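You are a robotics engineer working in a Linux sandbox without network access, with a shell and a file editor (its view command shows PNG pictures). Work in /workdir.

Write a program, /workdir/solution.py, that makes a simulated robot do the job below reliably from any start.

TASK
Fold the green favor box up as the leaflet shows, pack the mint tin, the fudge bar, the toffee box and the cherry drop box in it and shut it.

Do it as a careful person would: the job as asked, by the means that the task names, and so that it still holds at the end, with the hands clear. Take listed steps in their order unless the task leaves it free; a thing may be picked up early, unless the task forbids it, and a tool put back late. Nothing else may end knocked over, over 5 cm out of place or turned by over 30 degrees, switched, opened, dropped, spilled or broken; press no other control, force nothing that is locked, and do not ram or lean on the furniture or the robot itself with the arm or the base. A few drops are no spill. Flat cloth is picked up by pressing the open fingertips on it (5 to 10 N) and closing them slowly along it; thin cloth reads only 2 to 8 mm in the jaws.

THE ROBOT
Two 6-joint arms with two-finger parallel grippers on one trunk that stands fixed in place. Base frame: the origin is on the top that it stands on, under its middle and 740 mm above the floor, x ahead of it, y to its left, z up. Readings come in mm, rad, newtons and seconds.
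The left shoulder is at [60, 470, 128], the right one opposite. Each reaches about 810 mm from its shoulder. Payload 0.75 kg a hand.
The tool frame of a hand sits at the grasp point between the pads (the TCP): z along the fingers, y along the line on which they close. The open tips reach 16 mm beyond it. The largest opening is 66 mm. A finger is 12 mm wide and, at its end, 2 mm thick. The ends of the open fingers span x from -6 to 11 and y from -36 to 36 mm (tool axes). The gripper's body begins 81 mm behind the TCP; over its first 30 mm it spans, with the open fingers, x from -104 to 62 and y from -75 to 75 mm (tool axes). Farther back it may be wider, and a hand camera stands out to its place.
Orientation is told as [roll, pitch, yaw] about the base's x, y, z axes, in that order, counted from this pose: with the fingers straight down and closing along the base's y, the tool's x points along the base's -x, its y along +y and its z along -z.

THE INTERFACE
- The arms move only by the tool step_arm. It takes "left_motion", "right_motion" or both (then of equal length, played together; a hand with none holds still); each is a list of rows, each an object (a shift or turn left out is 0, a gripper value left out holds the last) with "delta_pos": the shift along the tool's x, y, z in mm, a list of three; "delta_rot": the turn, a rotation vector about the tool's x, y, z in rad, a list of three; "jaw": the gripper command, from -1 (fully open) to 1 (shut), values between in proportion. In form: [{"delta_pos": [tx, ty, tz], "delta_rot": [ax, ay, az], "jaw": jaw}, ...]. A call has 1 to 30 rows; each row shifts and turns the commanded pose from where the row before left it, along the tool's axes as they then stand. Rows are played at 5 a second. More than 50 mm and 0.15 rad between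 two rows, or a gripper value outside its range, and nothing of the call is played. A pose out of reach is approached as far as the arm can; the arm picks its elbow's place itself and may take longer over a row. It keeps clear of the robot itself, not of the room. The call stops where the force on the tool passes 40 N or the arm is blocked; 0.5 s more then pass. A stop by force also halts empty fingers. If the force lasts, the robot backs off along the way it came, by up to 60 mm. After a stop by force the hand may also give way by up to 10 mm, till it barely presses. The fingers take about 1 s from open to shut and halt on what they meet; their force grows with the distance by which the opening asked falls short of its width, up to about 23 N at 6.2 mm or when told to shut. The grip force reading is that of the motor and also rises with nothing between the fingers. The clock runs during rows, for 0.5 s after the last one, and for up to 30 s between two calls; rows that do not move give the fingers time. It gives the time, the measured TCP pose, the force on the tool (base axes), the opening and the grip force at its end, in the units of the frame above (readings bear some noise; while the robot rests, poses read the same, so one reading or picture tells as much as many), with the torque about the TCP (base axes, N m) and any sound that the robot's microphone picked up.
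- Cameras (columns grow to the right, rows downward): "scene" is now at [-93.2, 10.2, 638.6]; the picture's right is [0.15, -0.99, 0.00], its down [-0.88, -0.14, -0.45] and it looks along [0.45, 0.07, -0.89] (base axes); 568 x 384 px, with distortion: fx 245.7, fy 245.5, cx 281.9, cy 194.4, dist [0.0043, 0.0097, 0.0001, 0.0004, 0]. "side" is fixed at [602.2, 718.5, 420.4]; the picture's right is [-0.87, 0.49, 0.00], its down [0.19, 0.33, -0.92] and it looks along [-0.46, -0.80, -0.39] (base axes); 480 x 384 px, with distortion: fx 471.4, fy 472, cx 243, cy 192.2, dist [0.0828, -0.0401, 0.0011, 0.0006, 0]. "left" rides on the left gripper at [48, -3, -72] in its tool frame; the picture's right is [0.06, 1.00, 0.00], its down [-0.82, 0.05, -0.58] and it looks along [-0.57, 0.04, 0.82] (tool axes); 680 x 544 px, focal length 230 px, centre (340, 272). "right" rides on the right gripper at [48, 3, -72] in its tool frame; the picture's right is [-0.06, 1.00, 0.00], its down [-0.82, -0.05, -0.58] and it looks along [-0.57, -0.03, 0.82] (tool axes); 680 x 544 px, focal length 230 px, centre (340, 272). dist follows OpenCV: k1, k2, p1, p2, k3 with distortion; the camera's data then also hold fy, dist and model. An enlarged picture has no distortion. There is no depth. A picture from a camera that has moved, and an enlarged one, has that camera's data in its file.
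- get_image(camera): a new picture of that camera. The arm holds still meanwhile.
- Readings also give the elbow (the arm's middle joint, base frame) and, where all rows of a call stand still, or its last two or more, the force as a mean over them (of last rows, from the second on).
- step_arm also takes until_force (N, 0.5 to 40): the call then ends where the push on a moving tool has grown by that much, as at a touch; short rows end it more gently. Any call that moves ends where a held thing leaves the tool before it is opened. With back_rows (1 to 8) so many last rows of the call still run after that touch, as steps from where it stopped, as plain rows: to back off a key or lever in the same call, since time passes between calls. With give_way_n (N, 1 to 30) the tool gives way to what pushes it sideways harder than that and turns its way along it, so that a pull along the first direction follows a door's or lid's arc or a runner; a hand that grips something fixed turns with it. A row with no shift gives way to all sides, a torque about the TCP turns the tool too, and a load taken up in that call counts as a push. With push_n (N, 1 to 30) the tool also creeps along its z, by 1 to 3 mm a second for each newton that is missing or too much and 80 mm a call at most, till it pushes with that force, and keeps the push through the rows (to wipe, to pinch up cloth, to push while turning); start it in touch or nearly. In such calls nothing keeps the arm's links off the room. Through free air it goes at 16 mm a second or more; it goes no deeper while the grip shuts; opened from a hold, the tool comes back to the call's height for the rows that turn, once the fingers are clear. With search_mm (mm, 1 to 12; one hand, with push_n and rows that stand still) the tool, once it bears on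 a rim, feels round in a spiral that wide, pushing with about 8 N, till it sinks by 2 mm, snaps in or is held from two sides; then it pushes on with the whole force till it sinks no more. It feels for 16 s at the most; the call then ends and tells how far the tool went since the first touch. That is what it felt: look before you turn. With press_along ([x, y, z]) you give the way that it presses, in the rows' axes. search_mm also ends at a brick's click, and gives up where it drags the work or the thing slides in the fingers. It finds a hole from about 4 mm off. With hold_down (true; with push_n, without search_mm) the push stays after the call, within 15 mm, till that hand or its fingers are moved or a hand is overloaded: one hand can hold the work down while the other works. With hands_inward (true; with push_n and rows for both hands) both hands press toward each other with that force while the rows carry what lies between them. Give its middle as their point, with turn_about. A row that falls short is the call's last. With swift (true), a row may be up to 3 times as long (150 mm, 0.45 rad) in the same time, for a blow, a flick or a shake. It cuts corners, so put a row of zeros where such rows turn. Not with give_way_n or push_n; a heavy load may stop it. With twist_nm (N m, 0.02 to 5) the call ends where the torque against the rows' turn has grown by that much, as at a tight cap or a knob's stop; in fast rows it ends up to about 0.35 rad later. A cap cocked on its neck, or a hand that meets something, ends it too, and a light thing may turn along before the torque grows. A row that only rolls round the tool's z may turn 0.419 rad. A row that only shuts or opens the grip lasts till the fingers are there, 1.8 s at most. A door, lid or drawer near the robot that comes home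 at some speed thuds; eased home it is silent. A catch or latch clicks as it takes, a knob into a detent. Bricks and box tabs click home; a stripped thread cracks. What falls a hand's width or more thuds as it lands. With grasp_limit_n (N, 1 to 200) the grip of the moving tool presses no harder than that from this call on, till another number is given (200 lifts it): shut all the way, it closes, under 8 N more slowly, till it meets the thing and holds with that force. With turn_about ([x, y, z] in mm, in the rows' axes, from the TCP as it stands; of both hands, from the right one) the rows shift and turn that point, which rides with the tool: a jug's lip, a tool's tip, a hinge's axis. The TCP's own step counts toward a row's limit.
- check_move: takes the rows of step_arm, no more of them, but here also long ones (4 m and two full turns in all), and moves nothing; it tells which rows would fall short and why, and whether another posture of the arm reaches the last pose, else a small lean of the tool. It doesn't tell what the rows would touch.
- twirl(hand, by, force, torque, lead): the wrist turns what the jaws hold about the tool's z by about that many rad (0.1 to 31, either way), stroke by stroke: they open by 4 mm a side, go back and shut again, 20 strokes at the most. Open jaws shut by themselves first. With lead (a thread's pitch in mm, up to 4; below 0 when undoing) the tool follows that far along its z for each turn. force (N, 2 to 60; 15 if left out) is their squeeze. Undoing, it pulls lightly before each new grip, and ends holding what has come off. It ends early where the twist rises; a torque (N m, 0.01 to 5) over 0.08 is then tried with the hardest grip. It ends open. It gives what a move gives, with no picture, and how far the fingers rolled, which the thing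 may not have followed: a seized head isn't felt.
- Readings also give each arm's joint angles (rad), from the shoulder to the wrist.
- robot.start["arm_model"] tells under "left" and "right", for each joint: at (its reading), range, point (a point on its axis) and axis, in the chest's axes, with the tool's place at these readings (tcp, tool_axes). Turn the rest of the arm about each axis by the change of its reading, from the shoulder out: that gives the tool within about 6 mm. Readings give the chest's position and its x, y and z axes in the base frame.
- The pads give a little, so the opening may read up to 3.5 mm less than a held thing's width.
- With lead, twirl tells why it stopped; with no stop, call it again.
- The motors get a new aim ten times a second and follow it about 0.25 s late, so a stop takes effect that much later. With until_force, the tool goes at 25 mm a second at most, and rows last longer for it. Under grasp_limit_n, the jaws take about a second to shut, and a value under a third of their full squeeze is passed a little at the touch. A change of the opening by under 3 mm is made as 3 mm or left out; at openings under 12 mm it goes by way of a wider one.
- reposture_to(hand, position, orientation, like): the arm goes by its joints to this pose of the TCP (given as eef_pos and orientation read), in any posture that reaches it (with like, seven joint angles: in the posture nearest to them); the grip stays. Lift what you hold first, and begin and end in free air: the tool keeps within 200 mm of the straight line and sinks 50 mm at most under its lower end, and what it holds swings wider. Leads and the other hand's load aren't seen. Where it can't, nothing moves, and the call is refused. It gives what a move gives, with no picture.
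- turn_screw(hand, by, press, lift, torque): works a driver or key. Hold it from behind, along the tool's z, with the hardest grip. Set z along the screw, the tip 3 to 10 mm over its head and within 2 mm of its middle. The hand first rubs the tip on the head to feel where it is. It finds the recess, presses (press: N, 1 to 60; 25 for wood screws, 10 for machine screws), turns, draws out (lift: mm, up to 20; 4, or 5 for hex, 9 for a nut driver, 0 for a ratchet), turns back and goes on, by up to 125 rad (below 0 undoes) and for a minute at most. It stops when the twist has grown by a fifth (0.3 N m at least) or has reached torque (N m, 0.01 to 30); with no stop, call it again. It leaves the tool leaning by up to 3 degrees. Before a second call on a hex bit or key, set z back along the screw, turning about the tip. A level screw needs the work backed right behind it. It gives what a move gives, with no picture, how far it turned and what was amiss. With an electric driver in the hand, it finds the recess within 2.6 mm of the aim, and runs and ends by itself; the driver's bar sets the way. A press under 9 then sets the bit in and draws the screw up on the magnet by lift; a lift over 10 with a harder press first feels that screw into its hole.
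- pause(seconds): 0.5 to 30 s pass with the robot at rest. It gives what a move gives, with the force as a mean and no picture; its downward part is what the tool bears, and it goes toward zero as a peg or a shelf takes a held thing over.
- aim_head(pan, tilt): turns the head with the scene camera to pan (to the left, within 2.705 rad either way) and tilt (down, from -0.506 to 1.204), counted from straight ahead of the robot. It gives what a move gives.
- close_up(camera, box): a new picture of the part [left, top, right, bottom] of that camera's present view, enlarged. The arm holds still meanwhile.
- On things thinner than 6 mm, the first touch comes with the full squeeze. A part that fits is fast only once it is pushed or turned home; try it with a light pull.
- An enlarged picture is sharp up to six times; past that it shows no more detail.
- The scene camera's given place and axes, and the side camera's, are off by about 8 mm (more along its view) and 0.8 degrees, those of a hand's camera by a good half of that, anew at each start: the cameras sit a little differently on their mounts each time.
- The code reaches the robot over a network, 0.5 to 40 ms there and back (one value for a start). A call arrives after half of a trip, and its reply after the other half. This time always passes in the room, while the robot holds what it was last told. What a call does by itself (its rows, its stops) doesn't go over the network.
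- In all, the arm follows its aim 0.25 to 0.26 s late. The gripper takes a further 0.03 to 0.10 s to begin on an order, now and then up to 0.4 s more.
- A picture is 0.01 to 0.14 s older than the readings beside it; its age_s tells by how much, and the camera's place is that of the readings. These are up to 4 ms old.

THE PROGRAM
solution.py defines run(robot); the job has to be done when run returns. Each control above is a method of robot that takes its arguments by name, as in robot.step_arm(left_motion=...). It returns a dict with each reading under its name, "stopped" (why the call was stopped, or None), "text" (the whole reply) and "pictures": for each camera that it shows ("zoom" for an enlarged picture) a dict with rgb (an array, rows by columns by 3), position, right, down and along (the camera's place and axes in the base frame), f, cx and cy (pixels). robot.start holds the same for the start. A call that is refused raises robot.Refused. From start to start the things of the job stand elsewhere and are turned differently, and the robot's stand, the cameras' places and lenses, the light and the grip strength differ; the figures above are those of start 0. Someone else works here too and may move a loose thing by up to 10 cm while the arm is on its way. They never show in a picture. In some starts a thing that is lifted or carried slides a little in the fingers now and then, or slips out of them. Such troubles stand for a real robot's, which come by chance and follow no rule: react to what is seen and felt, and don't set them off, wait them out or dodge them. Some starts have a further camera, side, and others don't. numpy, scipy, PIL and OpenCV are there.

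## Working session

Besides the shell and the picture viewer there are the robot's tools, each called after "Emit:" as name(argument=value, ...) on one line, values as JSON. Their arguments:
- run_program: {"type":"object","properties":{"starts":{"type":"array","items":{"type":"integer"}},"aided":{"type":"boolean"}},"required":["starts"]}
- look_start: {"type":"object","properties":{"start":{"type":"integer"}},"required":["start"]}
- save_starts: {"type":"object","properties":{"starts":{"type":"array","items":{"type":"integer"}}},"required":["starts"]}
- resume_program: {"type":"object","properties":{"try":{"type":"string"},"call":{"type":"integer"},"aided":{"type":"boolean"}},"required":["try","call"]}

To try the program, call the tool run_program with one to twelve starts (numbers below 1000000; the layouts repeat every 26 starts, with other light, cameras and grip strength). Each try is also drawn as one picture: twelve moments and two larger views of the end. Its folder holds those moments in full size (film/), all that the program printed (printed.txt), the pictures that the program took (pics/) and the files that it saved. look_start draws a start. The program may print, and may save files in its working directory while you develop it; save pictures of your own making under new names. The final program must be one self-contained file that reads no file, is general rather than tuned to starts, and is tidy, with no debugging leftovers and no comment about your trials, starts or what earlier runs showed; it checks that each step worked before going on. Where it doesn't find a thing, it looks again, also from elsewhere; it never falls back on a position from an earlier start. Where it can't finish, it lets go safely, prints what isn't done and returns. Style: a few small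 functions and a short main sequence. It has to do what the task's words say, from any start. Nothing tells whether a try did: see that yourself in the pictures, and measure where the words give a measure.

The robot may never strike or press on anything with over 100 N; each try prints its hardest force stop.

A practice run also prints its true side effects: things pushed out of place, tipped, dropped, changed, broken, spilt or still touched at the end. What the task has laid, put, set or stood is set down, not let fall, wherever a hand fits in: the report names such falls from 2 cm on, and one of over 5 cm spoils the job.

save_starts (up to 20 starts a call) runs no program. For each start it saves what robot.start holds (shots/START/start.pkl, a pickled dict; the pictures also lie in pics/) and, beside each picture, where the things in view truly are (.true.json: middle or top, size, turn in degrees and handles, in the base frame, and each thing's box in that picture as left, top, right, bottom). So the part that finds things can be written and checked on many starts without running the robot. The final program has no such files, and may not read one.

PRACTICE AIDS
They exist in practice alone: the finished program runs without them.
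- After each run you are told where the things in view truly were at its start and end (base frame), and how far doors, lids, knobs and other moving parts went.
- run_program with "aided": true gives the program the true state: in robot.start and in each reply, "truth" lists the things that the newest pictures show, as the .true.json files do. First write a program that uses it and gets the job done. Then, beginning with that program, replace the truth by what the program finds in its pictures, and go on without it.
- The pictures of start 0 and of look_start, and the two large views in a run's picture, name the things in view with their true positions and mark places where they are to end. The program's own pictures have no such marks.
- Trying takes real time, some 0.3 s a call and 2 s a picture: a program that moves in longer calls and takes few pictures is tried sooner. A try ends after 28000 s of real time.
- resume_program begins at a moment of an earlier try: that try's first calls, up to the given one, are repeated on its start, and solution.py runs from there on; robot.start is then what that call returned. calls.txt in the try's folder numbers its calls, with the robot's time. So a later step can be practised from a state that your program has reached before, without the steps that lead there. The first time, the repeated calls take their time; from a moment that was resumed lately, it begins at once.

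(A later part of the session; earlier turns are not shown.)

View /workdir/tmp/v.png

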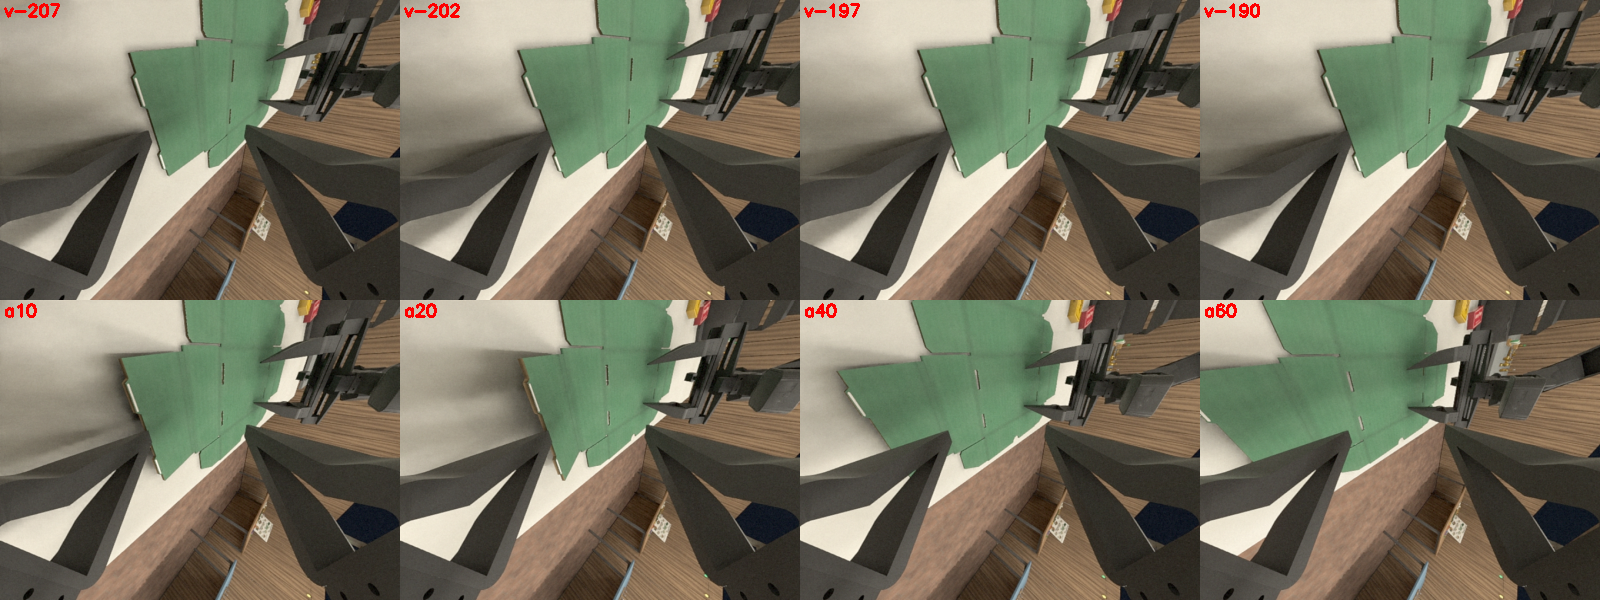

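```bash
cd /workdir; ls; ls dev runs; wc -l dev/*.py; cat dev/p1_model.py
```

```text
dev
pics
runs
shots
solution.py
start0
tmp
dev:
base0.py
cal1.py
cal2.py
dbg.py
flat.py
last.sh
mk.sh
off1.py
p1_model.py
p2_see.py
p3_move.py
p4_cal.py
rect.py
tip1.py
tip2.py

runs:
003_start0
004_start0
005_start0
006_start5
007_start5
008_start0
008_start24
009_start24
010_start24
   77 dev/base0.py
   26 dev/cal1.py
   35 dev/cal2.py
   83 dev/dbg.py
   61 dev/flat.py
   23 dev/off1.py
  198 dev/p1_model.py
  218 dev/p2_see.py
  109 dev/p3_move.py
   36 dev/p4_cal.py
   20 dev/rect.py
   18 dev/tip1.py
   60 dev/tip2.py
  964 total
"""Folds the green favor box as its leaflet shows, packs the four sweets in it and shuts it.

Lengths are in mm and angles in degrees, but for joints. The box frame has its origin on the
table under the middle of the floor, x toward the front wall, y along it and z up.
"""
import cv2
import numpy as np
from scipy.ndimage import gaussian_filter, map_coordinates
from scipy.spatial.transform import Rotation

X, Y, Z = np.eye(3)


class Failed(Exception):
    """A step did not work."""


# ---------------------------------------------------------------- poses

def unit(v):
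    return np.asarray(v, float) / np.linalg.norm(v)


def pose(place=(0, 0, 0), axes=np.eye(3)):
    T = np.eye(4)
    T[:3, :3], T[:3, 3] = axes, place
    return T


def turn(axis, degrees, about=(0, 0, 0)):
    R = cv2.Rodrigues(np.radians(degrees) * np.asarray(axis, float))[0]
    return pose(about - R @ about, R)


def nudge(six):
    """The pose of a small shift and a rotation vector."""
    return pose(six[:3]) @ turn(six[3:], 1)


def apply(T, points):
    return np.asarray(points, float) @ T[:3, :3].T + T[:3, 3]


def rotvec(R):
    return Rotation.from_matrix(R[:3, :3]).as_rotvec()


def between(A, B, share):
    R = A[:3, :3] @ cv2.Rodrigues(share * rotvec(A[:3, :3].T @ B[:3, :3]))[0]
    return pose(A[:3, 3] + share * (B[:3, 3] - A[:3, 3]), R)


# ---------------------------------------------------------------- the box

CARD = 3.0
FLOOR_X, FLOOR_Y, WALL, LID = 54.0, 93.2, 53.3, 104.0


def blank():
    """Each panel's parent, a point and the axis of its crease, and its outline on the flat blank."""
    def both(half):
        return half + [(x, -y) for x, y in half[::-1]]

    panels = {
        'floor': (None, (0, 0), Z, both([(54, 93.2), (-54, 93.2)])),
        'front': ('floor', (54, 0), -Y, both([(97, 3), (107.4, 11), (107.4, 90.2), (54, 90.2)])),
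        'back': ('floor', (-54, 0), Y, both([(-54, 90.2), (-107.4, 90.2)])),
        'lid': ('back', (-107.4, 0), Y, both([(-107.4, 82), (-211.4, 82)])),
        'tuck': ('lid', (-211.4, 0), Y, both([(-211.4, 76.7), (-236, 76.7), (-246, 73.5), (-254.5, 65), (-257.5, 54)])),
    }
    ear = [(57.6, 90), (57.6, 134.6), (61.4, 139.1), (89.5, 139.1), (103.5, 114), (105.6, 90)]
    wing = [(-110, 82), (-110, 86), (-114.7, 96), (-121, 103.4), (-129, 110), (-140, 117.4), (-153.5, 125),
            (-189, 125), (-204.2, 82)]
    for side, mark in ((1, '+'), (-1, '-')):
        for name, parent, crease, outline in (
                ('front ear', 'front', 90, ear),
                ('back ear', 'back', 90, [(-x, y) for x, y in ear]),
                ('outer', 'floor', 93.2, [(55.5, 93.2), (55.5, 146.2), (-55.5, 146.2), (-55.5, 93.2)]),
                ('top', 'outer' + mark, 146.2, [(51.5, 146.2), (51.2, 153.2), (-51.2, 153.2), (-51.5, 146.2)]),
                ('inner', 'top' + mark, 153.2, [(51.2, 153.2), (48.6, 203.4), (-48.6, 203.4), (-51.2, 153.2)]),
                ('wing', 'lid', 82, wing)):
            panels[name + mark] = (parent, (0, side * crease), side * X, [(x, side * y) for x, y in outline])
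    return panels


PANELS = blank()
NAMES = list(PANELS)
SLOTS = [[(a * x, b * y) for x, y in ((17.6, 84.2), (39.6, 84.2), (39.6, 88.6), (17.6, 88.6))]
         for a in (1, -1) for b in (1, -1)]


def panel_poses(angles):
    """How each panel has moved from the flat blank, in the box frame, at these fold angles."""
    poses = {'floor': np.eye(4)}
    for name in NAMES[1:]:
        parent, point, axis, _ = PANELS[name]
        poses[name] = poses[parent] @ turn(axis, angles.get(name, 0), np.array([*point, CARD / 2]))
    return poses


def inside(outline, point):
    return cv2.pointPolygonTest(np.float32(outline), (float(point[0]), float(point[1])), False) > 0


def edge_samples():
    """Points along the cut edges: panel number, place on the blank, outward normal, and whether
    a neighbour lies against that edge while the blank is flat."""
    rows = []
    outlines = [(k, PANELS[name][3], 1) for k, name in enumerate(NAMES) if k] + [(0, slot, -1) for slot in SLOTS]
    for k, outline, outward in outlines:
        corners = np.array(outline, float)
        for a, b in zip(corners, np.roll(corners, -1, 0)):
            length = np.linalg.norm(b - a)
            normal = np.array([b[1] - a[1], a[0] - b[0]]) / length
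            normal *= -outward if inside(outline, (a + b) / 2 + 0.3 * normal) else outward
            for along in np.linspace(2, length - 2, int(length / 3)) if length > 6 else ():
                point = a + (b - a) * along / length
                near = [reach for reach in (0.5, 4) if k and any(inside(p[3], point + reach * normal)
                                                                 for p in PANELS.values())]
                if 0.5 not in near:
                    rows.append((k, *point, *normal, bool(near)))
    rows = np.array(rows)
    flat = np.zeros((len(rows), 1))
    return rows[:, 0].astype(int), np.c_[rows[:, 1:3], flat + CARD / 2], np.c_[rows[:, 3:5], flat], rows[:, 5] > 0


EDGE_PANEL, EDGE_POINT, EDGE_NORMAL, EDGE_SLIT = edge_samples()
PANEL_MAP = np.full((480, 560), -1, np.int32)
for number, panel in enumerate(PANELS.values()):
    cv2.fillPoly(PANEL_MAP, [np.int32(np.round(np.array(panel[3]) + (280, 240)))], number)


def hidden(points, own, eye, poses):
    """Which of the points some other panel hides from the eye."""
    covered = np.zeros(len(points), bool)
    for k, T in enumerate(poses):
        a, b = apply(np.linalg.inv(T), eye), apply(np.linalg.inv(T), points)
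        share = (CARD / 2 - a[2]) / (b[:, 2] - a[2] + 1e-9)
        hit = a + share[:, None] * (b - a)
        column, row = np.clip(hit[:, :2] + (280.5, 240.5), 0, (559, 479)).astype(int).T
        covered |= (share > 0) & (share < 1) & (PANEL_MAP[row, column] == k) & (own != k)
    return covered


# ---------------------------------------------------------------- the arms

HANDS = ('left', 'right')
SIDE = {'left': 1, 'right': -1}
JOINTS = [0, 1, 3, 4, 5, 6]
FINGERTIP = pose((3.5, 0, 16.4))
# The outline of a finger's end as its camera sees it: outer edge, end, inner edge (fingertip frame, shut).
FINGER_END = np.array([(9.6, 2.1, -15.6), (5.1, 0, -0.6), (-5.05, 0, -0.6), (-9.55, 1.0, -15.6)])
OPEN = 66.0


def read_tool(reply, hand):
    axes = Rotation.from_euler('xyz', reply[hand + '_orientation']).as_matrix() @ np.diag([-1.0, 1, -1])
    return pose(reply[hand + '_eef_pos'], axes)


class Chain:
    """An arm's kinematics as its motors see them."""

    def __init__(self, start, hand):
        model, chest = start['arm_model'][hand], np.array(start['chest position'])
        self.rest, self.range = np.array(model['at'])[JOINTS], np.array(model['range'])[JOINTS]
        self.points = np.array(model['point'])[JOINTS] + chest
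        self.axes = np.array([unit(model['axis'][j]) for j in JOINTS])
        self.tool = pose(model['tcp'] + chest, Rotation.from_matrix(np.transpose(model['tool_axes'])).as_matrix())

    def links(self, q):
        T, moved = np.eye(4), []
        for axis, point, angle in zip(self.axes, self.points, np.degrees(q - self.rest)):
            T = T @ turn(axis, angle, point)
            moved.append(T)
        return np.array(moved)

    def forward(self, q):
        return self.links(q)[-1] @ self.tool

    def jacobian(self, q):
        links = self.links(q)
        axes = np.einsum('jab,jb->ja', links[:, :3, :3], self.axes)
        points = np.einsum('jab,jb->ja', links[:, :3, :3], self.points) + links[:, :3, 3]
        return np.vstack([np.cross(axes, (links[-1] @ self.tool)[:3, 3] - points).T, axes.T])

    def solve(self, goal, q, forward=None):
        """The joint angles next to q at which forward gives the goal, and by how much that is missed."""
        forward, scale = forward or self.forward, np.array([1, 1, 1, 200, 200, 200])
        for _ in range(60):
            T = forward(q)
            error = np.r_[goal[:3, 3] - T[:3, 3], rotvec(goal[:3, :3] @ T[:3, :3].T)] * scale
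            if np.abs(error).max() < 0.02:
                break
            J = self.jacobian(q) * scale[:, None]
            step = np.linalg.solve(J.T @ J + 4 * np.eye(6), J.T @ error)
            q = q + step * min(1, 0.3 / np.abs(step).max())
        return q, np.abs(error).max()
```

```bash
cd /workdir; cat dev/p2_see.py
```

```text
# ---------------------------------------------------------------- seeing

class Picture:
    def __init__(self, data):
        self.rgb, self.focal = data['rgb'], data['f']
        self.centre = np.array([data['cx'], data['cy']]) - 0.5
        if 'dist' in data:
            lens = np.array([[self.focal, 0, self.centre[0]], [0, data['fy'], self.centre[1]], [0, 0, 1]])
            self.rgb = cv2.undistort(self.rgb, lens, np.array(data['dist'], float))
        axes = Rotation.from_matrix(np.c_[data['right'], data['down'], data['along']]).as_matrix()
        self.told = pose(data['position'], axes)
        colour = self.rgb.astype(np.float32)
        self.green = colour[..., 1] - colour[..., 0]
        self.light = colour.max(2)

    def project(self, camera, points):
        seen = (points - camera[:3, 3]) @ camera[:3, :3]
        return seen[..., :2] / np.maximum(seen[..., 2:], 1e-3) * self.focal + self.centre


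def sample(image, pixels, outside=np.nan):
    return map_coordinates(image, [pixels[..., 1], pixels[..., 0]], order=1, cval=outside)


def normals(pixels, along, outward):
    """Unit normals in the picture of edges through pixels and along, pointing to outward's side."""
    normal = (along - pixels)[:, ::-1] * (1, -1)
    normal *= np.sign((normal * (outward - pixels)).sum(1))[:, None]
    return normal / (np.linalg.norm(normal, axis=1)[:, None] + 1e-9)


def steepest_fall(image, pixels, normal, reach):
    """How far along each normal the image falls most steeply, and how steeply per pixel."""
    steps = np.arange(-reach - 1, reach + 1.01, 0.5)
    profile = sample(gaussian_filter(image, max(0.7, reach / 10)), pixels[:, None] + normal[:, None] * steps[:, None])
    fall = np.nan_to_num(profile[:, :-2] - profile[:, 2:])
    k = (fall * np.exp(-0.5 * (steps[1:-1] / reach) ** 2))[:, 1:-1].argmax(1) + 1
    before, peak, after = (fall[np.arange(len(k)), k + d] for d in (-1, 0, 1))
    shift = np.clip(0.5 * (before - after) / np.minimum(before - 2 * peak + after, -1e-6), -1, 1)
    return steps[k + 1] + 0.5 * shift, peak * (peak >= np.maximum(before, after))


class Belief:
    """A Kalman filter over the errors of the arms and the cameras, the box's pose and its fold angles."""

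    def __init__(self, chains):
        spreads = {'scene': [6, 6, 6, 0.6, 0.6, 0.6], 'box': [0.01] * 6, 'folds': [0.01] * (len(NAMES) - 1),
                   'jitter': [0.01] * 6}
        for hand in HANDS:
            spreads.update({hand + ' joints': [1, 0.7, 0.7, 3, 3, 4], hand + ' base': [2, 2, 2, 0.4, 0.4, 0.4],
                            hand + ' tip': [1, 0.7, 1], hand + ' camera': [4, 4, 4, 0.4, 0.4, 0.4]})
        ends = np.cumsum([len(s) for s in spreads.values()])
        self.index = {key: np.arange(end - len(s), end) for (key, s), end in zip(spreads.items(), ends)}
        self.index.update({name: self.index['folds'][k:k + 1] for k, name in enumerate(NAMES[1:])})
        self.x = np.zeros(ends[-1])
        self.P = np.diag(np.concatenate(list(spreads.values())) ** 2.0)
        self.chains = chains

    def __getitem__(self, key):
        return self.x[self.index[key]]

    def reset(self, key, spread, value=None):
        """Forgets what is known of these numbers, down to the given spread."""
        i = self.index[key]
        self.P[i, :] = self.P[:, i] = 0
        self.P[i, i] = np.square(spread)
        if value is not None:
            self.x[i] = value

    def angles(self):
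        return dict(zip(NAMES[1:], self['folds']))

    def box(self):
        x, y, z, roll, pitch, yaw = self['box']
        return pose((x, y, z)) @ turn(Z, yaw) @ turn((roll, pitch, 0), 1)

    def panels(self):
        return self.box() @ np.array(list(panel_poses(self.angles()).values()))

    def fingertip(self, hand, q):
        """The true pose of the middle between the fingers' ends at these motor angles."""
        chain = self.chains[hand]
        shoulder = pose(chain.points[1])
        tool = chain.forward(q + np.radians(self[hand + ' joints']))
        return (shoulder @ nudge(self[hand + ' base']) @ np.linalg.inv(shoulder) @ tool @ FINGERTIP
                @ pose(self[hand + ' tip']))

    def slopes(self, function, keys):
        """The derivatives of a function of the state, by the state's numbers under these keys."""
        value = function()
        slopes = np.zeros(value.shape + self.x.shape)
        for i in np.concatenate([self.index[key] for key in keys]):
            self.x[i] += 0.01
            slopes[..., i] = (function() - value) / 0.01
            self.x[i] -= 0.01
        return slopes

    def fit(self, measure, reaches):
        """Updates the state from edges sought over ever shorter reaches (pixels); gives the share that fit.
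        measure(reach) gives each edge's offset, its derivatives, and the number of edges sought."""
        start, knowledge = self.x.copy(), np.linalg.inv(self.P)
        for reach in reaches:
            offset, slopes, sought = measure(reach)
            step, trust = np.zeros_like(self.x), np.ones(len(offset))
            for _ in range(6):
                weighted = slopes.T * trust / max(1.5, reach / 2) ** 2
                total = knowledge + weighted @ slopes
                step = np.linalg.solve(total, weighted @ offset - knowledge @ (self.x - start))
                trust = 1 / (1 + ((offset - slopes @ step) / max(0.8, reach / 4)) ** 2) ** 2
            self.x += step
        self.P = np.linalg.inv(total)
        return (np.abs(offset - slopes @ step) < 1.2).sum() / max(sought, 1)


class View:
    """A picture, and where its camera truly was as far as the belief knows."""

    def __init__(self, belief, data, arm=None):
        self.belief, self.picture, self.arm = belief, Picture(data), arm
        self.keys = ['scene', 'jitter']
        if arm:
            self.q, self.gap = arm.q.copy(), arm.gap
            self.keys = [arm.hand + part for part in (' joints', ' base', ' tip', ' camera')] + ['jitter']

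    def mount(self):
        return self.arm.mount @ nudge(self.belief[self.arm.hand + ' camera'])

    def camera(self):
        if self.arm:
            camera = self.belief.fingertip(self.arm.hand, self.q) @ self.mount()
        else:
            camera = self.picture.told @ nudge(self.belief['scene'])
        return camera @ nudge(self.belief['jitter'])

    def outline(self):
        """The box's cut edges in sight: their numbers, a function for their pixels, and their normals."""
        poses, camera = self.belief.panels(), self.camera()
        T = poses[EDGE_PANEL]
        middle = np.einsum('nab,nb->na', T[:, :3, :3], EDGE_POINT) + T[:, :3, 3]
        sight = camera[:3, 3] - middle
        facing = (sight * T[:, :3, 2]).sum(1) / np.linalg.norm(sight, axis=1)
        on_face = EDGE_POINT + np.outer(np.sign(facing) * CARD / 2, Z)

        def pixels(which, shift=0):
            moved = self.belief.panels()[EDGE_PANEL[which]]
            points = np.einsum('nab,nb->na', moved[:, :3, :3], (on_face + shift)[which]) + moved[:, :3, 3]
            return self.picture.project(self.camera(), points)

        every = np.arange(len(middle))
        inward = middle + T[:, :3, 2] * (np.sign(facing) * CARD / 2)[:, None] \
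            - np.einsum('nab,nb->na', T[:, :3, :3], EDGE_NORMAL)
        shown = (np.abs(facing) > 0.15) & (-sight @ camera[:3, 2] > 20) & ~hidden(inward, EDGE_PANEL, camera[:3, 3], poses)
        shown &= np.isfinite(sample(self.picture.green, pixels(every))) & ~(EDGE_SLIT & (middle[:, 2] < 8))
        which = every[shown]
        normal = normals(pixels(which), pixels(which, np.cross(EDGE_NORMAL, Z)), pixels(which, EDGE_NORMAL))
        return which, lambda: pixels(which), normal

    def box_edges(self, reach):
        picture = self.picture
        which, locate, normal = self.outline()
        pixels = locate()
        offset, fall = steepest_fall(picture.green, pixels, normal, reach)
        found = pixels + normal * offset[:, None]
        on_card = sample(picture.green, found - 2.5 * normal, 0) > 12
        good = on_card & (fall > 5 / max(1, reach / 7))
        if reach > 4:
            good &= sample(picture.light, found + 5 * normal, 0) > 75
        slopes = self.belief.slopes(lambda: (locate() * normal).sum(1), self.keys + ['box', 'folds'])
        self.shown = (which, pixels, found, good)
        return offset[good], slopes[good], (sample(picture.green, pixels - 2.5 * normal, 0) > 12).sum()

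    def finger_edges(self, reach):
        share = np.linspace(0.15, 0.85, 12)[:, None, None]
        points = (FINGER_END[:-1] + share * np.diff(FINGER_END, axis=0)).reshape(-1, 3) + (0, self.gap / 2, 0)
        along = np.tile(np.diff(FINGER_END, axis=0), (12, 1)) / 20
        outward = np.tile([(1, 0, 0), (0, -1, 0), (0, -1, 0)], (12, 1))
        points, along, outward = (np.vstack([a, a * (1, -1, 1)]) for a in (points, along, outward))

        def locate(shift=0):
            return self.picture.project(self.mount(), points + shift)

        normal = normals(locate(), locate(along), locate(outward))
        offset, fall = steepest_fall(-np.sqrt(self.picture.light), locate(), normal, reach)
        good = fall > 0.4 / max(1, reach / 7)
        slopes = self.belief.slopes(lambda: (locate() * normal).sum(1), [self.arm.hand + ' camera'])
        return 2 * offset[good], 2 * slopes[good], len(points)

    def fit_box(self, reaches):
        self.belief.reset('jitter', [0.4, 0.4, 0.4, 0.15, 0.15, 0.15] if self.arm else [0.2] * 3 + [0.02] * 3, 0)
        share = self.belief.fit(self.box_edges, reaches)
        return share

    def on_plane(self, pixels, height):
        camera, picture = self.camera(), self.picture
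        rays = np.c_[(pixels - picture.centre) / picture.focal, np.ones(len(pixels))] @ camera[:3, :3].T
        return camera[:3, 3] + rays * ((height - camera[2, 3]) / rays[:, 2])[:, None]

    def from_above(self, image, frame, size, step):
        """The image laid onto the plane z = 0 of a frame: rows run along its x, columns along its y."""
        x, y = np.meshgrid(*(np.arange(-s, s + step / 2, step) for s in size), indexing='ij')
        pixels = self.picture.project(self.camera(), apply(frame, np.stack([x, y, 0 * x], -1))).astype(np.float32)
        return cv2.remap(image, pixels[..., 0], pixels[..., 1], cv2.INTER_LINEAR)


def find_blank(view):
    """Where the flat blank lies (x, y, yaw), from its green shape, and how well that matches."""
    green = np.float32(view.picture.green > 0.13 * view.picture.light + 4)
    table = view.from_above(green, pose((200, 0, CARD)), (520, 580), 4)
    best = (0, None)
    for yaw in np.arange(-70, 71, 2):
        turned = cv2.getRotationMatrix2D((280, 240), -yaw, 0.25) + ((0, 0, -208), (0, 0, -168))
        shape = cv2.warpAffine(np.float32(PANEL_MAP >= 0), turned, (145, 145)).T
        _, score, _, (column, row) = cv2.minMaxLoc(cv2.matchTemplate(table, shape, cv2.TM_CCOEFF_NORMED))
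        if score > best[0]:
            best = (score, (4 * (row + 72) - 320, 4 * (column + 72) - 580, yaw))
    return best
```

```bash
cd /workdir; cat dev/p3_move.py dev/p4_cal.py dev/dbg.py dev/mk.sh dev/last.sh; sed -n '/^def experiment/,$p' solution.py
```

```text
# ---------------------------------------------------------------- moving

STIFFNESS = np.array([60, 265, 227, 78, 37, 10.4])
FRICTION = np.array([3.5, 13, 8, 5, 6, 6]) * 1e-3


class Arm:
    """Plans in true poses of the fingertips and leads the soft joints by what their friction holds back."""

    def __init__(self, start, hand, belief):
        self.hand, self.side, self.belief, self.chain = hand, SIDE[hand], belief, belief.chains[hand]
        self.command = read_tool(start, hand)
        self.mount = np.linalg.inv(self.command @ FINGERTIP) @ Picture(start['pictures'][hand]).told
        self.read(start)
        self.aim, self.goal = self.q.copy(), None
        self.heading, self.bias, self.push = np.zeros(6), np.zeros(6), np.zeros(3)

    def read(self, reply):
        rough = np.array(reply[self.hand + '_joint angles'])[JOINTS]
        self.q = self.chain.solve(read_tool(reply, self.hand), rough)[0]
        self.gap = reply[self.hand + '_finger_gap']

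    def tip(self, q=None):
        return self.belief.fingertip(self.hand, self.q if q is None else q)

    def joints_for(self, goal, q):
        q, miss = self.chain.solve(goal, q, self.tip)
        if miss > 1 or (q < self.chain.range[:, 0] + 0.02).any() or (q > self.chain.range[:, 1] - 0.02).any():
            raise Failed(f'the {self.hand} hand cannot reach {np.round(goal[:3, 3])} {q} {miss}')
        return q

    def row(self, goal, push):
        """The row that takes the fingertips to the goal, pushing with a force (N) on what they touch."""
        q = self.joints_for(goal, self.aim)
        self.heading = np.clip(self.heading + (q - self.aim) / 1e-3, -1, 1)
        self.aim, self.goal, self.push = q, goal, push
        strain = self.chain.jacobian(q)[:3].T @ push / 1000 / STIFFNESS
        self.heading = np.clip(self.heading + 0.3 * strain / FRICTION, -1, 1)
        self.sent = q + FRICTION * self.heading + self.bias + strain
        command = self.chain.forward(self.sent)
        step = np.linalg.inv(self.command) @ command
        self.command = command
        return {'delta_pos': step[:3, 3].tolist(), 'delta_rot': rotvec(step).tolist()}


class Rig:
    def __init__(self, robot):
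        self.robot, self.reply = robot, robot.start
        self.belief = Belief({hand: Chain(robot.start, hand) for hand in HANDS})
        self.arms = self.left, self.right = [Arm(robot.start, hand, self.belief) for hand in HANDS]
        self.scene = Picture(robot.start['pictures']['scene'])

    def play(self, rows):
        for first in range(0, len(next(iter(rows.values()))), 30):
            self.reply = self.robot.step_arm(**{arm.hand + '_motion': r[first:first + 30] for arm, r in rows.items()})
            for arm in self.arms:
                arm.read(self.reply)
                if arm in rows and first + 30 >= len(rows[arm]): trace(arm, self.reply)
            if self.reply['stopped']:
                raise Failed('a move was stopped: ' + str(self.reply['stopped']))

    def move(self, paths, speed=120, gap=None, push=None):
        """Leads each arm through its list of poses, at a speed in mm/s. The fingers go to their gap at
        once; the push (N, per arm) is reached by the end of the first stretch."""
        rows = {arm: [] for arm in paths}
        for goals in zip(*paths.values()):
            starts = [arm.tip(arm.aim) for arm in paths]
            pushes = [(arm.push, np.array((push or {}).get(arm, (0, 0, 0)), float)) for arm in paths]
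            span = max(max(np.linalg.norm(b[:3, 3] - a[:3, 3]) * 5 / speed,
                           np.linalg.norm(rotvec(a.T @ b)) / min(0.11, speed / 700), np.linalg.norm(g - f) / 2.5)
                       for a, b, (f, g) in zip(starts, goals, pushes))
            count = max(1, int(np.ceil(span - 0.1)))
            for share in np.arange(1, count + 1) / count:
                for arm, a, b, (f, g) in zip(paths, starts, goals, pushes):
                    rows[arm].append(arm.row(between(a, b, share), f + share * (g - f)))
        for arm in paths:
            if gap and arm in gap:
                rows[arm][0]['jaw'] = 1 - 2 * gap[arm] / OPEN
        self.play(rows)

    def settle(self, *arms, within=0.6):
        """Corrects the commands of hands in free air till they stand at their goals."""
        for _ in range(4):
            off = [arm for arm in arms if np.linalg.norm((arm.tip() - arm.goal)[:3, 3]) > within]
            if not off:
                return
            for arm in off:
                error = arm.aim - arm.q
                arm.bias += np.where(error * arm.heading > 0, 0.9, 0.7) * error
                arm.heading = np.where((np.abs(error) > 1e-3) & (error * arm.heading < 0),
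                                       -0.6 * arm.heading, arm.heading)
            self.play({arm: [arm.row(arm.goal, arm.push)] for arm in off})

    def grip(self, gaps):
        self.play({arm: [{'jaw': 1 - 2 * gap / OPEN}] for arm, gap in gaps.items()})

    def hand_view(self, arm):
        return View(self.belief, self.robot.get_image(camera=arm.hand)['pictures'][arm.hand], arm)

    def scene_view(self, points=None):
        """The head's picture, enlarged to the part that shows the points if any are given."""
        if points is None:
            return View(self.belief, self.robot.get_image(camera='scene')['pictures']['scene'])
        pixels = self.scene.project(self.scene.told @ nudge(self.belief['scene']), np.array(points, float))
        size = np.array(self.scene.rgb.shape[1::-1])
        box = np.r_[np.clip(pixels.min(0) - 6, 0, size - 20), np.clip(pixels.max(0) + 6, 20, size)]
        return View(self.belief, self.robot.close_up(camera='scene', box=box.tolist())['pictures']['zoom'])


# ---------------------------------------------------------------- getting ready

def hand(arm, tip, out=0, ahead=0, roll=0):
    """A pose of the fingertips. Upright, the fingers point down and close along x, with the camera on the
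    arm's own side. The hand is rolled about the fingers, then leant out to that side and ahead to +x."""
    upright = pose(axes=np.c_[arm.side * Y, arm.side * X, -Z])
    return pose(tip) @ turn(Y, ahead) @ turn(X, -arm.side * out) @ turn(Z, arm.side * roll) @ upright


def place_blank(rig):
    view = rig.scene_view()
    match, place = find_blank(view)
    if match < 0.6:
        raise Failed('the flat box is not in sight')
    rig.belief.reset('box', [20, 20, 0.01, 0.01, 0.01, 5], [place[0], place[1], 0, 0, 0, place[2]])
    view.fit_box((6, 4, 3, 2))


def calibrate(rig):
    """Learns where the fingertips and the cameras truly are, from views of the flat blank."""
    stances = (((250, 190, 150), 20, 0, 20), ((300, 170, 110), 30, 25, 60), ((290, 130, 70), 10, 10, 95),
               ((230, 150, 70), 50, 0, 0), ((200, 150, 90), 25, -15, -70), ((230, 130, 110), 20, 0, 0))
    for k, ((x, y, z), *lean) in enumerate(stances):
        rig.move({arm: [hand(arm, (x, arm.side * y, z), *lean)] for arm in rig.arms})
        if k == 0:
            place_blank(rig)
        for arm in rig.arms:
            view = rig.hand_view(arm)
            fingers = rig.belief.fit(view.finger_edges, (20, 12, 6, 3, 2) if k == 0 else (4, 2)) if k < 3 else 1
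            before = arm.tip()
            share = view.fit_box((40, 30, 20, 12, 8, 5, 3, 2) if k < 3 else (12, 6, 3, 2))
            log('cal', k, arm.hand, round(fingers, 2), round(share, 2), (arm.tip() - before)[:3, 3])
    share = rig.scene_view(apply(rig.belief.box(), EDGE_POINT)).fit_box((8, 4, 2))
    log('scene', share, rig.belief['box'])


# ---- development only
import pickle, sys, time, os
np.set_printoptions(precision=1, suppress=True, linewidth=220)
LOG = open('log.txt', 'w') if __name__ != '__main__' else sys.stdout
def log(*a):
    print(*a, file=LOG); LOG.flush()
def overlay(view, name=None):
    im = view.picture.rgb[..., ::-1].copy()
    which, locate, normal = view.outline()
    for u, v in locate(): im[int(v + .5), int(u + .5)] = (0, 0, 255)
    if name: cv2.imwrite(name, im)
    return im
def true_box(truth):
    M={'left front ear':(79.1,-113.4),'right front ear':(79.1,113.4),'left outer wall':(0,-120.1),'right outer wall':(0,120.1),'left wall top':(0,-149.8),'right wall top':(0,149.8),'left inner wall':(0,-179.1),'right inner wall':(0,179.1),'left back ear':(-79.1,-113.4),'right back ear':(-79.1,113.4),'':(0,0)}
    A=[];B=[]
    for t in truth:
        n=t['name'][len('green favor box '):]
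        if t['name'].startswith('green') and n in M: A.append(complex(*M[n]));B.append(complex(*t['centre'][:2]))
    A=np.array(A);B=np.array(B); r=((B-B.mean())*np.conj(A-A.mean())).sum(); r/=abs(r); o=B.mean()-r*A.mean()
    return np.array([o.real,o.imag,np.degrees(np.angle(r))])
TN = {'front wall':'front','back wall':'back','lid':'lid'}
for w_, m_ in (('left','-'),('right','+')):
    TN.update({w_+' front ear':'front ear'+m_, w_+' back ear':'back ear'+m_, w_+' outer wall':'outer'+m_, w_+' wall top':'top'+m_, w_+' inner wall':'inner'+m_, w_+' lid wing':'wing'+m_})
def truth_line(reply):
    out = []
    for t in reply.get('truth') or []:
        n = t['name'][len('green favor box '):]
        if t['name'] == 'green favor box': out.insert(0, f"box{t['centre']}y{t['yaw']-90:.0f}t{t['tilt']}")
        elif 'now' in t and abs(t['now']) > 0.5: out.append(f"{TN.get(n, n)}={t['now']:.0f}")
    return ' '.join(out)
class Counted:
    def __init__(self, robot, n=0):
        self.r, self.n, self.start, self.last = robot, n, robot.start, robot.start
        self.Refused = robot.Refused
    def __getattr__(self, k):
        def f(**a):
            self.n += 1; self.last = getattr(self.r, k)(**a)
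            if 'sound' in self.last['text'] or 'click' in self.last['text']: log('  SOUND', [l for l in self.last['text'].split('\n') if 'sound' in l or 'click' in l])
            return self.last
        return f
def ckpt(rig, name):
    robot = rig.robot; rig.robot = None
    d = dict(n=robot.n, rig={k: v for k, v in rig.__dict__.items() if k not in ('belief', 'arms', 'left', 'right', 'scene')}, scene=rig.scene.__dict__,
             x=rig.belief.x, P=rig.belief.P, start=rig.first, arms=[{k: v for k, v in a.__dict__.items() if k not in ('belief', 'chain')} for a in rig.arms])
    pickle.dump(d, open(f'ck_{name}.pkl', 'wb')); rig.robot = robot; log('CKPT', name, 'call', robot.n, 't', rig.reply['time_s'])
def fresh(robot):
    rig = Rig(Counted(robot)); rig.first = robot.start; return rig
def restore(robot, path):
    d = pickle.load(open(path, 'rb'))
    class F: start = d['start']
    rig = Rig(F); rig.__dict__.update(d['rig']); rig.robot = Counted(robot, d['n']); rig.belief.x, rig.belief.P = d['x'], d['P']; rig.scene.__dict__ = d['scene']
    for a, s in zip(rig.arms, d['arms']): a.__dict__.update(s)
    return rig
SNAPS = []
def state(rig, tag=''):
    B = np.linalg.inv(rig.belief.box())
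    log(f'{tag:10s}', *[f"{a.hand[0].upper()}{(B @ a.tip())[:3, 3]} e{(B[:3,:3] @ (a.tip() - a.goal)[:3, 3]) if a.goal is not None else ''} F{np.round(rig.reply[a.hand + '_force']).astype(int)} g{a.gap:.0f}" for a in rig.arms], '|', truth_line(rig.robot.last))
def snap(rig, tag='', at=(0, 0, 30), size=330, cams=('side', 'scene')):
    P = apply(rig.belief.box(), at); ims = []
    for cam in cams:
        if cam in HANDS:
            im = rig.robot.get_image(camera=cam)['pictures'][cam]['rgb']
        else:
            pic = rig.first['pictures'][cam]; H, W = pic['rgb'].shape[:2]; d = P - pic['position']; z = d @ pic['along']
            c = np.array([pic['cx'] + pic['f'] * (d @ pic['right']) / z, pic['cy'] + pic['f'] * (d @ pic['down']) / z]); w = min(W, size * pic['f'] / z); h = w * H / W
            x = float(np.clip(c[0] - w / 2, 0, W - w)); y = float(np.clip(c[1] - h / 2, 0, H - h))
            im = rig.robot.close_up(camera=cam, box=[x, y, x + w, y + h])['pictures']['zoom']['rgb']
        im = cv2.resize((255 * (im[..., ::-1] / 255.) ** .75).astype(np.uint8), (400, 300), interpolation=cv2.INTER_AREA)
        cv2.putText(im, tag, (4, 16), 0, .55, (0, 0, 255), 2); SNAPS.append(im)
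    n = 4 if len(SNAPS) > 3 else len(SNAPS); L = SNAPS + [0 * SNAPS[0]] * (-len(SNAPS) % n)
    cv2.imwrite('snaps.png', np.vstack([np.hstack(L[i:i + n]) for i in range(0, len(L), n)]))
    state(rig, tag)
def run(robot):
    import traceback
    try: experiment(robot)
    except Exception: log(traceback.format_exc()[-900:])
TRACE = []
def trace(arm, reply):
    if hasattr(arm, 'sent'):
        TRACE.append(dict(hand=arm.hand, q=arm.q.copy(), aim=arm.aim.copy(), sent=arm.sent.copy(), heading=arm.heading.copy(), push=arm.push.copy(), t=reply['time_s'], F=reply[arm.hand + '_force']))
        pickle.dump(TRACE, open('trace.pkl', 'wb'))
#!/bin/bash
# usage: mk.sh < experiment
cd /workdir; cat dev/p[0-9]_*.py dev/dbg.py - > solution.py
#!/bin/bash
cd /workdir; d=$(ls -d runs/* | tail -1); echo $d; rm -f tmp/v.png; cp $d/snaps.png tmp/v.png 2>/dev/null; cat $d/log.txt
def experiment(robot):
    rig = fresh(robot); L, R = rig.arms
    calibrate(rig); ckpt(rig, 'cal')
    B = rig.belief.box()
    for out, roll in ((40, 0), (5, 90)):
        c = np.array([0, 110, 70.])
        rig.move({a: [B @ hand(a, c * (1, a.side, 1), out, 0, roll)] for a in rig.arms})
        for sp in (30, 100):
            for d in (Z, X, Y):
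                for k in (15, -15):
                    rig.move({a: [B @ hand(a, (c + k * d) * (1, a.side, 1), out, 0, roll)] for a in rig.arms}, speed=sp)
                    log(sp, d * k, *[f'{(a.tip() - a.goal)[:3, 3]} {(a.q - a.sent) * 1000} {a.heading}' for a in rig.arms])
    def lower(p, out): return B @ hand(R, p, out, 0, 90) @ pose((0, 33, 0))
    rig.move({L: [B @ hand(L, (0, 30, 20), 35)], R: [lower((0, -215, 50), 20)]})
    rig.move({L: [B @ hand(L, (0, 30, 6), 35)], R: [lower((0, -212, 15), 52)]})
    rig.move({L: [B @ hand(L, (0, 30, 6), 35)]}, push={L: (0, 0, -6)}); state(rig, 'hold'); ckpt(rig, 'hold')
    rig.move({R: [lower((0, -212, 0), 52)]}, speed=30); state(rig, 'down')
    for v in (-207, -202, -197, -190):
        rig.move({R: [lower((0, v, -1), 52)]}, speed=15); snap(rig, f'v{v}', (0, -195, 10), 120, ('right',))
    for a in (10, 20, 40, 60):
        rig.move({R: [lower((0, -93 - 95 * np.cos(np.radians(a)), 95 * np.sin(np.radians(a))), 52)]}, speed=30); snap(rig, f'a{a}', (0, -150, 20), 200, ('right',))
```

View /workdir/start0/pics/000_scene.png

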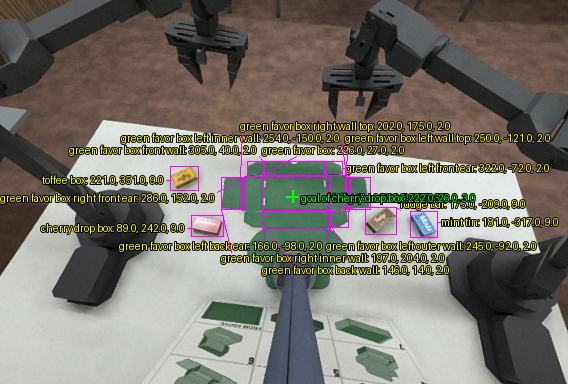

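View /workdir/start0/pics/000_side.png

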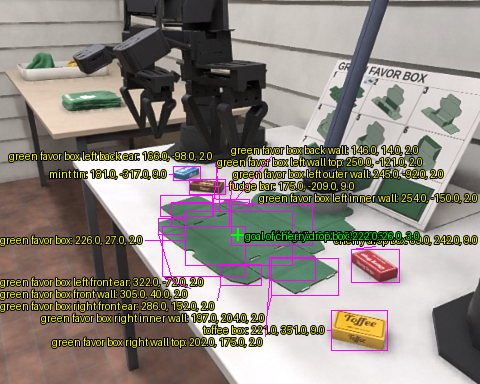

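```bash
cd /workdir; cat runs/010_start24/log.txt | tail -14; ls runs/010_start24 runs/010_start24/*/ | head -60; python3 -c "
import json
for t in json.load(open('shots/24/pics/000_scene.true.json'))[:40] if isinstance(json.load(open('shots/24/pics/000_scene.true.json')),list) else [json.load(open('shots/24/pics/000_scene.true.json'))]: print(str(t)[:330])
"
```

```text
100 [-15.  -0.  -0.] [-0.3  1.2 -6. ] [-1.7 24.5 -3.   0.3  0.5 -4.8] [ 1. -1.  1. -1. -1.  1.] [ 1.9  0.1 -1.9] [ -3.4  25.2 -18.4  -4.6  15.    0.6] [ 1. -1.  1. -1. -1.  1.]
100 [ 0. 15.  0.] [-0.7  0.5 -5.6] [  8.1  22.   -0.2 -12.6  -5.8   9.6] [-1. -1.  1.  1. -1. -1.] [ 0.6  2.  -1.9] [  6.8  26.3 -19.3  -9.5  11.4  13.2] [-1. -1.  1.  1. -1. -1.]
100 [ -0. -15.  -0.] [ 1.2  1.  -0.9] [ -4.4 -14.3  13.   -1.  -11.4   0.1] [ 1.  1. -1. -1.  1.  1.] [ 1.1 -2.   1.7] [ -4.7 -21.9  14.   -2.8  -7.2  -0.6] [ 1.  1. -1. -1.  1.  1.]
hold       L[ 0.8 29.3  5.9] e[ 0.8 -0.7 -0.1] F[ 0 -4 10] g66 R[   0.8 -189.9   42.2] e[0.8 1.8 1.2] F[1 1 3] g66 | box[223.0, -11.0, 2.0]y3t0
CKPT hold call 49 t 61.2
down       L[ 0.8 29.4  5.9] e[ 0.8 -0.6 -0.1] F[ 1 -5  9] g66 R[   0.7 -189.8   29. ] e[0.7 1.9 3. ] F[ 1 -1  5] g66 | box[223.0, -11.0, 2.0]y3t0
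v-207      L[ 0.8 29.6  5.9] e[ 0.8 -0.4 -0.1] F[ 1 -6  9] g66 R[   1.9 -187.7   28.8] e[ 1.9 -1.   3.8] F[ -5 -12  10] g66 | box[223.0, -11.0, 2.0]y3t0
v-202      L[ 0.9 29.8  5.9] e[ 0.9 -0.2 -0.1] F[ 0 -1 13] g66 R[   3.1 -182.5   29. ] e[ 3.1 -0.9  4. ] F[ -3 -12   7] g66 | box[223.0, -11.0, 2.0]y3t0
v-197      L[ 1.3 31.3  6.3] e[1.3 1.3 0.3] F[-2  6 16] g66 R[   3.9 -180.4   28.6] e[ 3.9 -3.7  3.6] F[ -5 -24  15] g66 | box[224.0, -9.0, 2.0]y3t0
v-190      L[ 3.4 33.3  6. ] e[3.4 3.3 0. ] F[-1  7 17] g66 R[   5.7 -174.    28.6] e[ 5.7 -4.3  3.6] F[ -4 -23  12] g66 | box[225.0, -2.0, 1.0]y3t0 outer+=1
a10        L[ 3.4 33.5  5.8] e[ 3.4  3.5 -0.2] F[ 0  5 15] g66 R[   1.7 -171.3   40.1] e[ 1.7 -5.1 -2.4] F[  1 -14  -4] g66 | box[225.0, -2.0, 2.0]y3t0 inner-=6 top-=5 outer+=1
a20        L[ 3.4 33.5  5.8] e[ 3.4  3.5 -0.2] F[ 1  5 15] g66 R[   1.4 -165.    57.5] e[ 1.4 -3.1 -1. ] F[ 0 -8 -3] g66 | box[225.0, -2.0, 2.0]y3t0 inner-=16 top-=15 outer+=1
a40        L[ 3.4 33.5  5.8] e[ 3.4  3.5 -0.2] F[ 1  4 15] g66 R[  -1.2 -144.8   87.2] e[-1.2  0.6  0.2] F[ 1  0 -6] g66 | box[225.0, -2.0, 2.0]y3t0 inner-=3 outer+=1 top-=6
a60        L[ 3.4 33.5  5.8] e[ 3.4  3.5 -0.2] F[ 0  4 14] g66 R[  -0.5 -120.1  108.1] e[-0.5  0.1 -0.1] F[ 0 -1 -5] g66 | box[225.0, -2.0, 2.0]y3t0 outer+=1 top-=6 inner-=3
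runs/010_start24:
calls.txt
ck_cal.pkl
ck_hold.pkl
film
film.png
log.txt
pics
printed.txt
snaps.png
solution.py
trace.pkl

runs/010_start24/film/:
00_0s.png
01_3s.png
02_9s.png
03_21s.png
04_27s.png
05_33s.png
06_41s.png
07_47s.png
08_52s.png
09_64s.png
10_71s.png
11_73s.png

runs/010_start24/pics/:
000_left.json
000_left.png
000_right.json
000_right.png
000_scene.json
000_scene.png
000_side.json
000_side.png
002_scene.json
002_scene.png
003_left.json
003_left.png
004_right.json
004_right.png
006_left.json
006_left.png
007_right.json
007_right.png
010_left.json
010_left.png
011_right.json
011_right.png
013_left.json
013_left.png
014_right.json
014_right.png
017_left.json
017_left.png
018_right.json
018_right.png
021_left.json
021_left.png
{'time_s': 0.0, 'things': [{'name': 'green favor box', 'centre': [223.0, -11.0, 2.0], 'size': [186.0, 108.0, 3.0], 'yaw': 93.0, 'tilt': 0, 'foot_top_z': [0.0, 3.0], 'box': [268, 150, 338, 190]}, {'name': 'mint tin', 'centre': [26.0, -306.0, 9.0], 'size': [60.0, 40.0, 17.0], 'yaw': 116.0, 'tilt': 0, 'foot_top_z': [0.0, 17.0], 'bo
```

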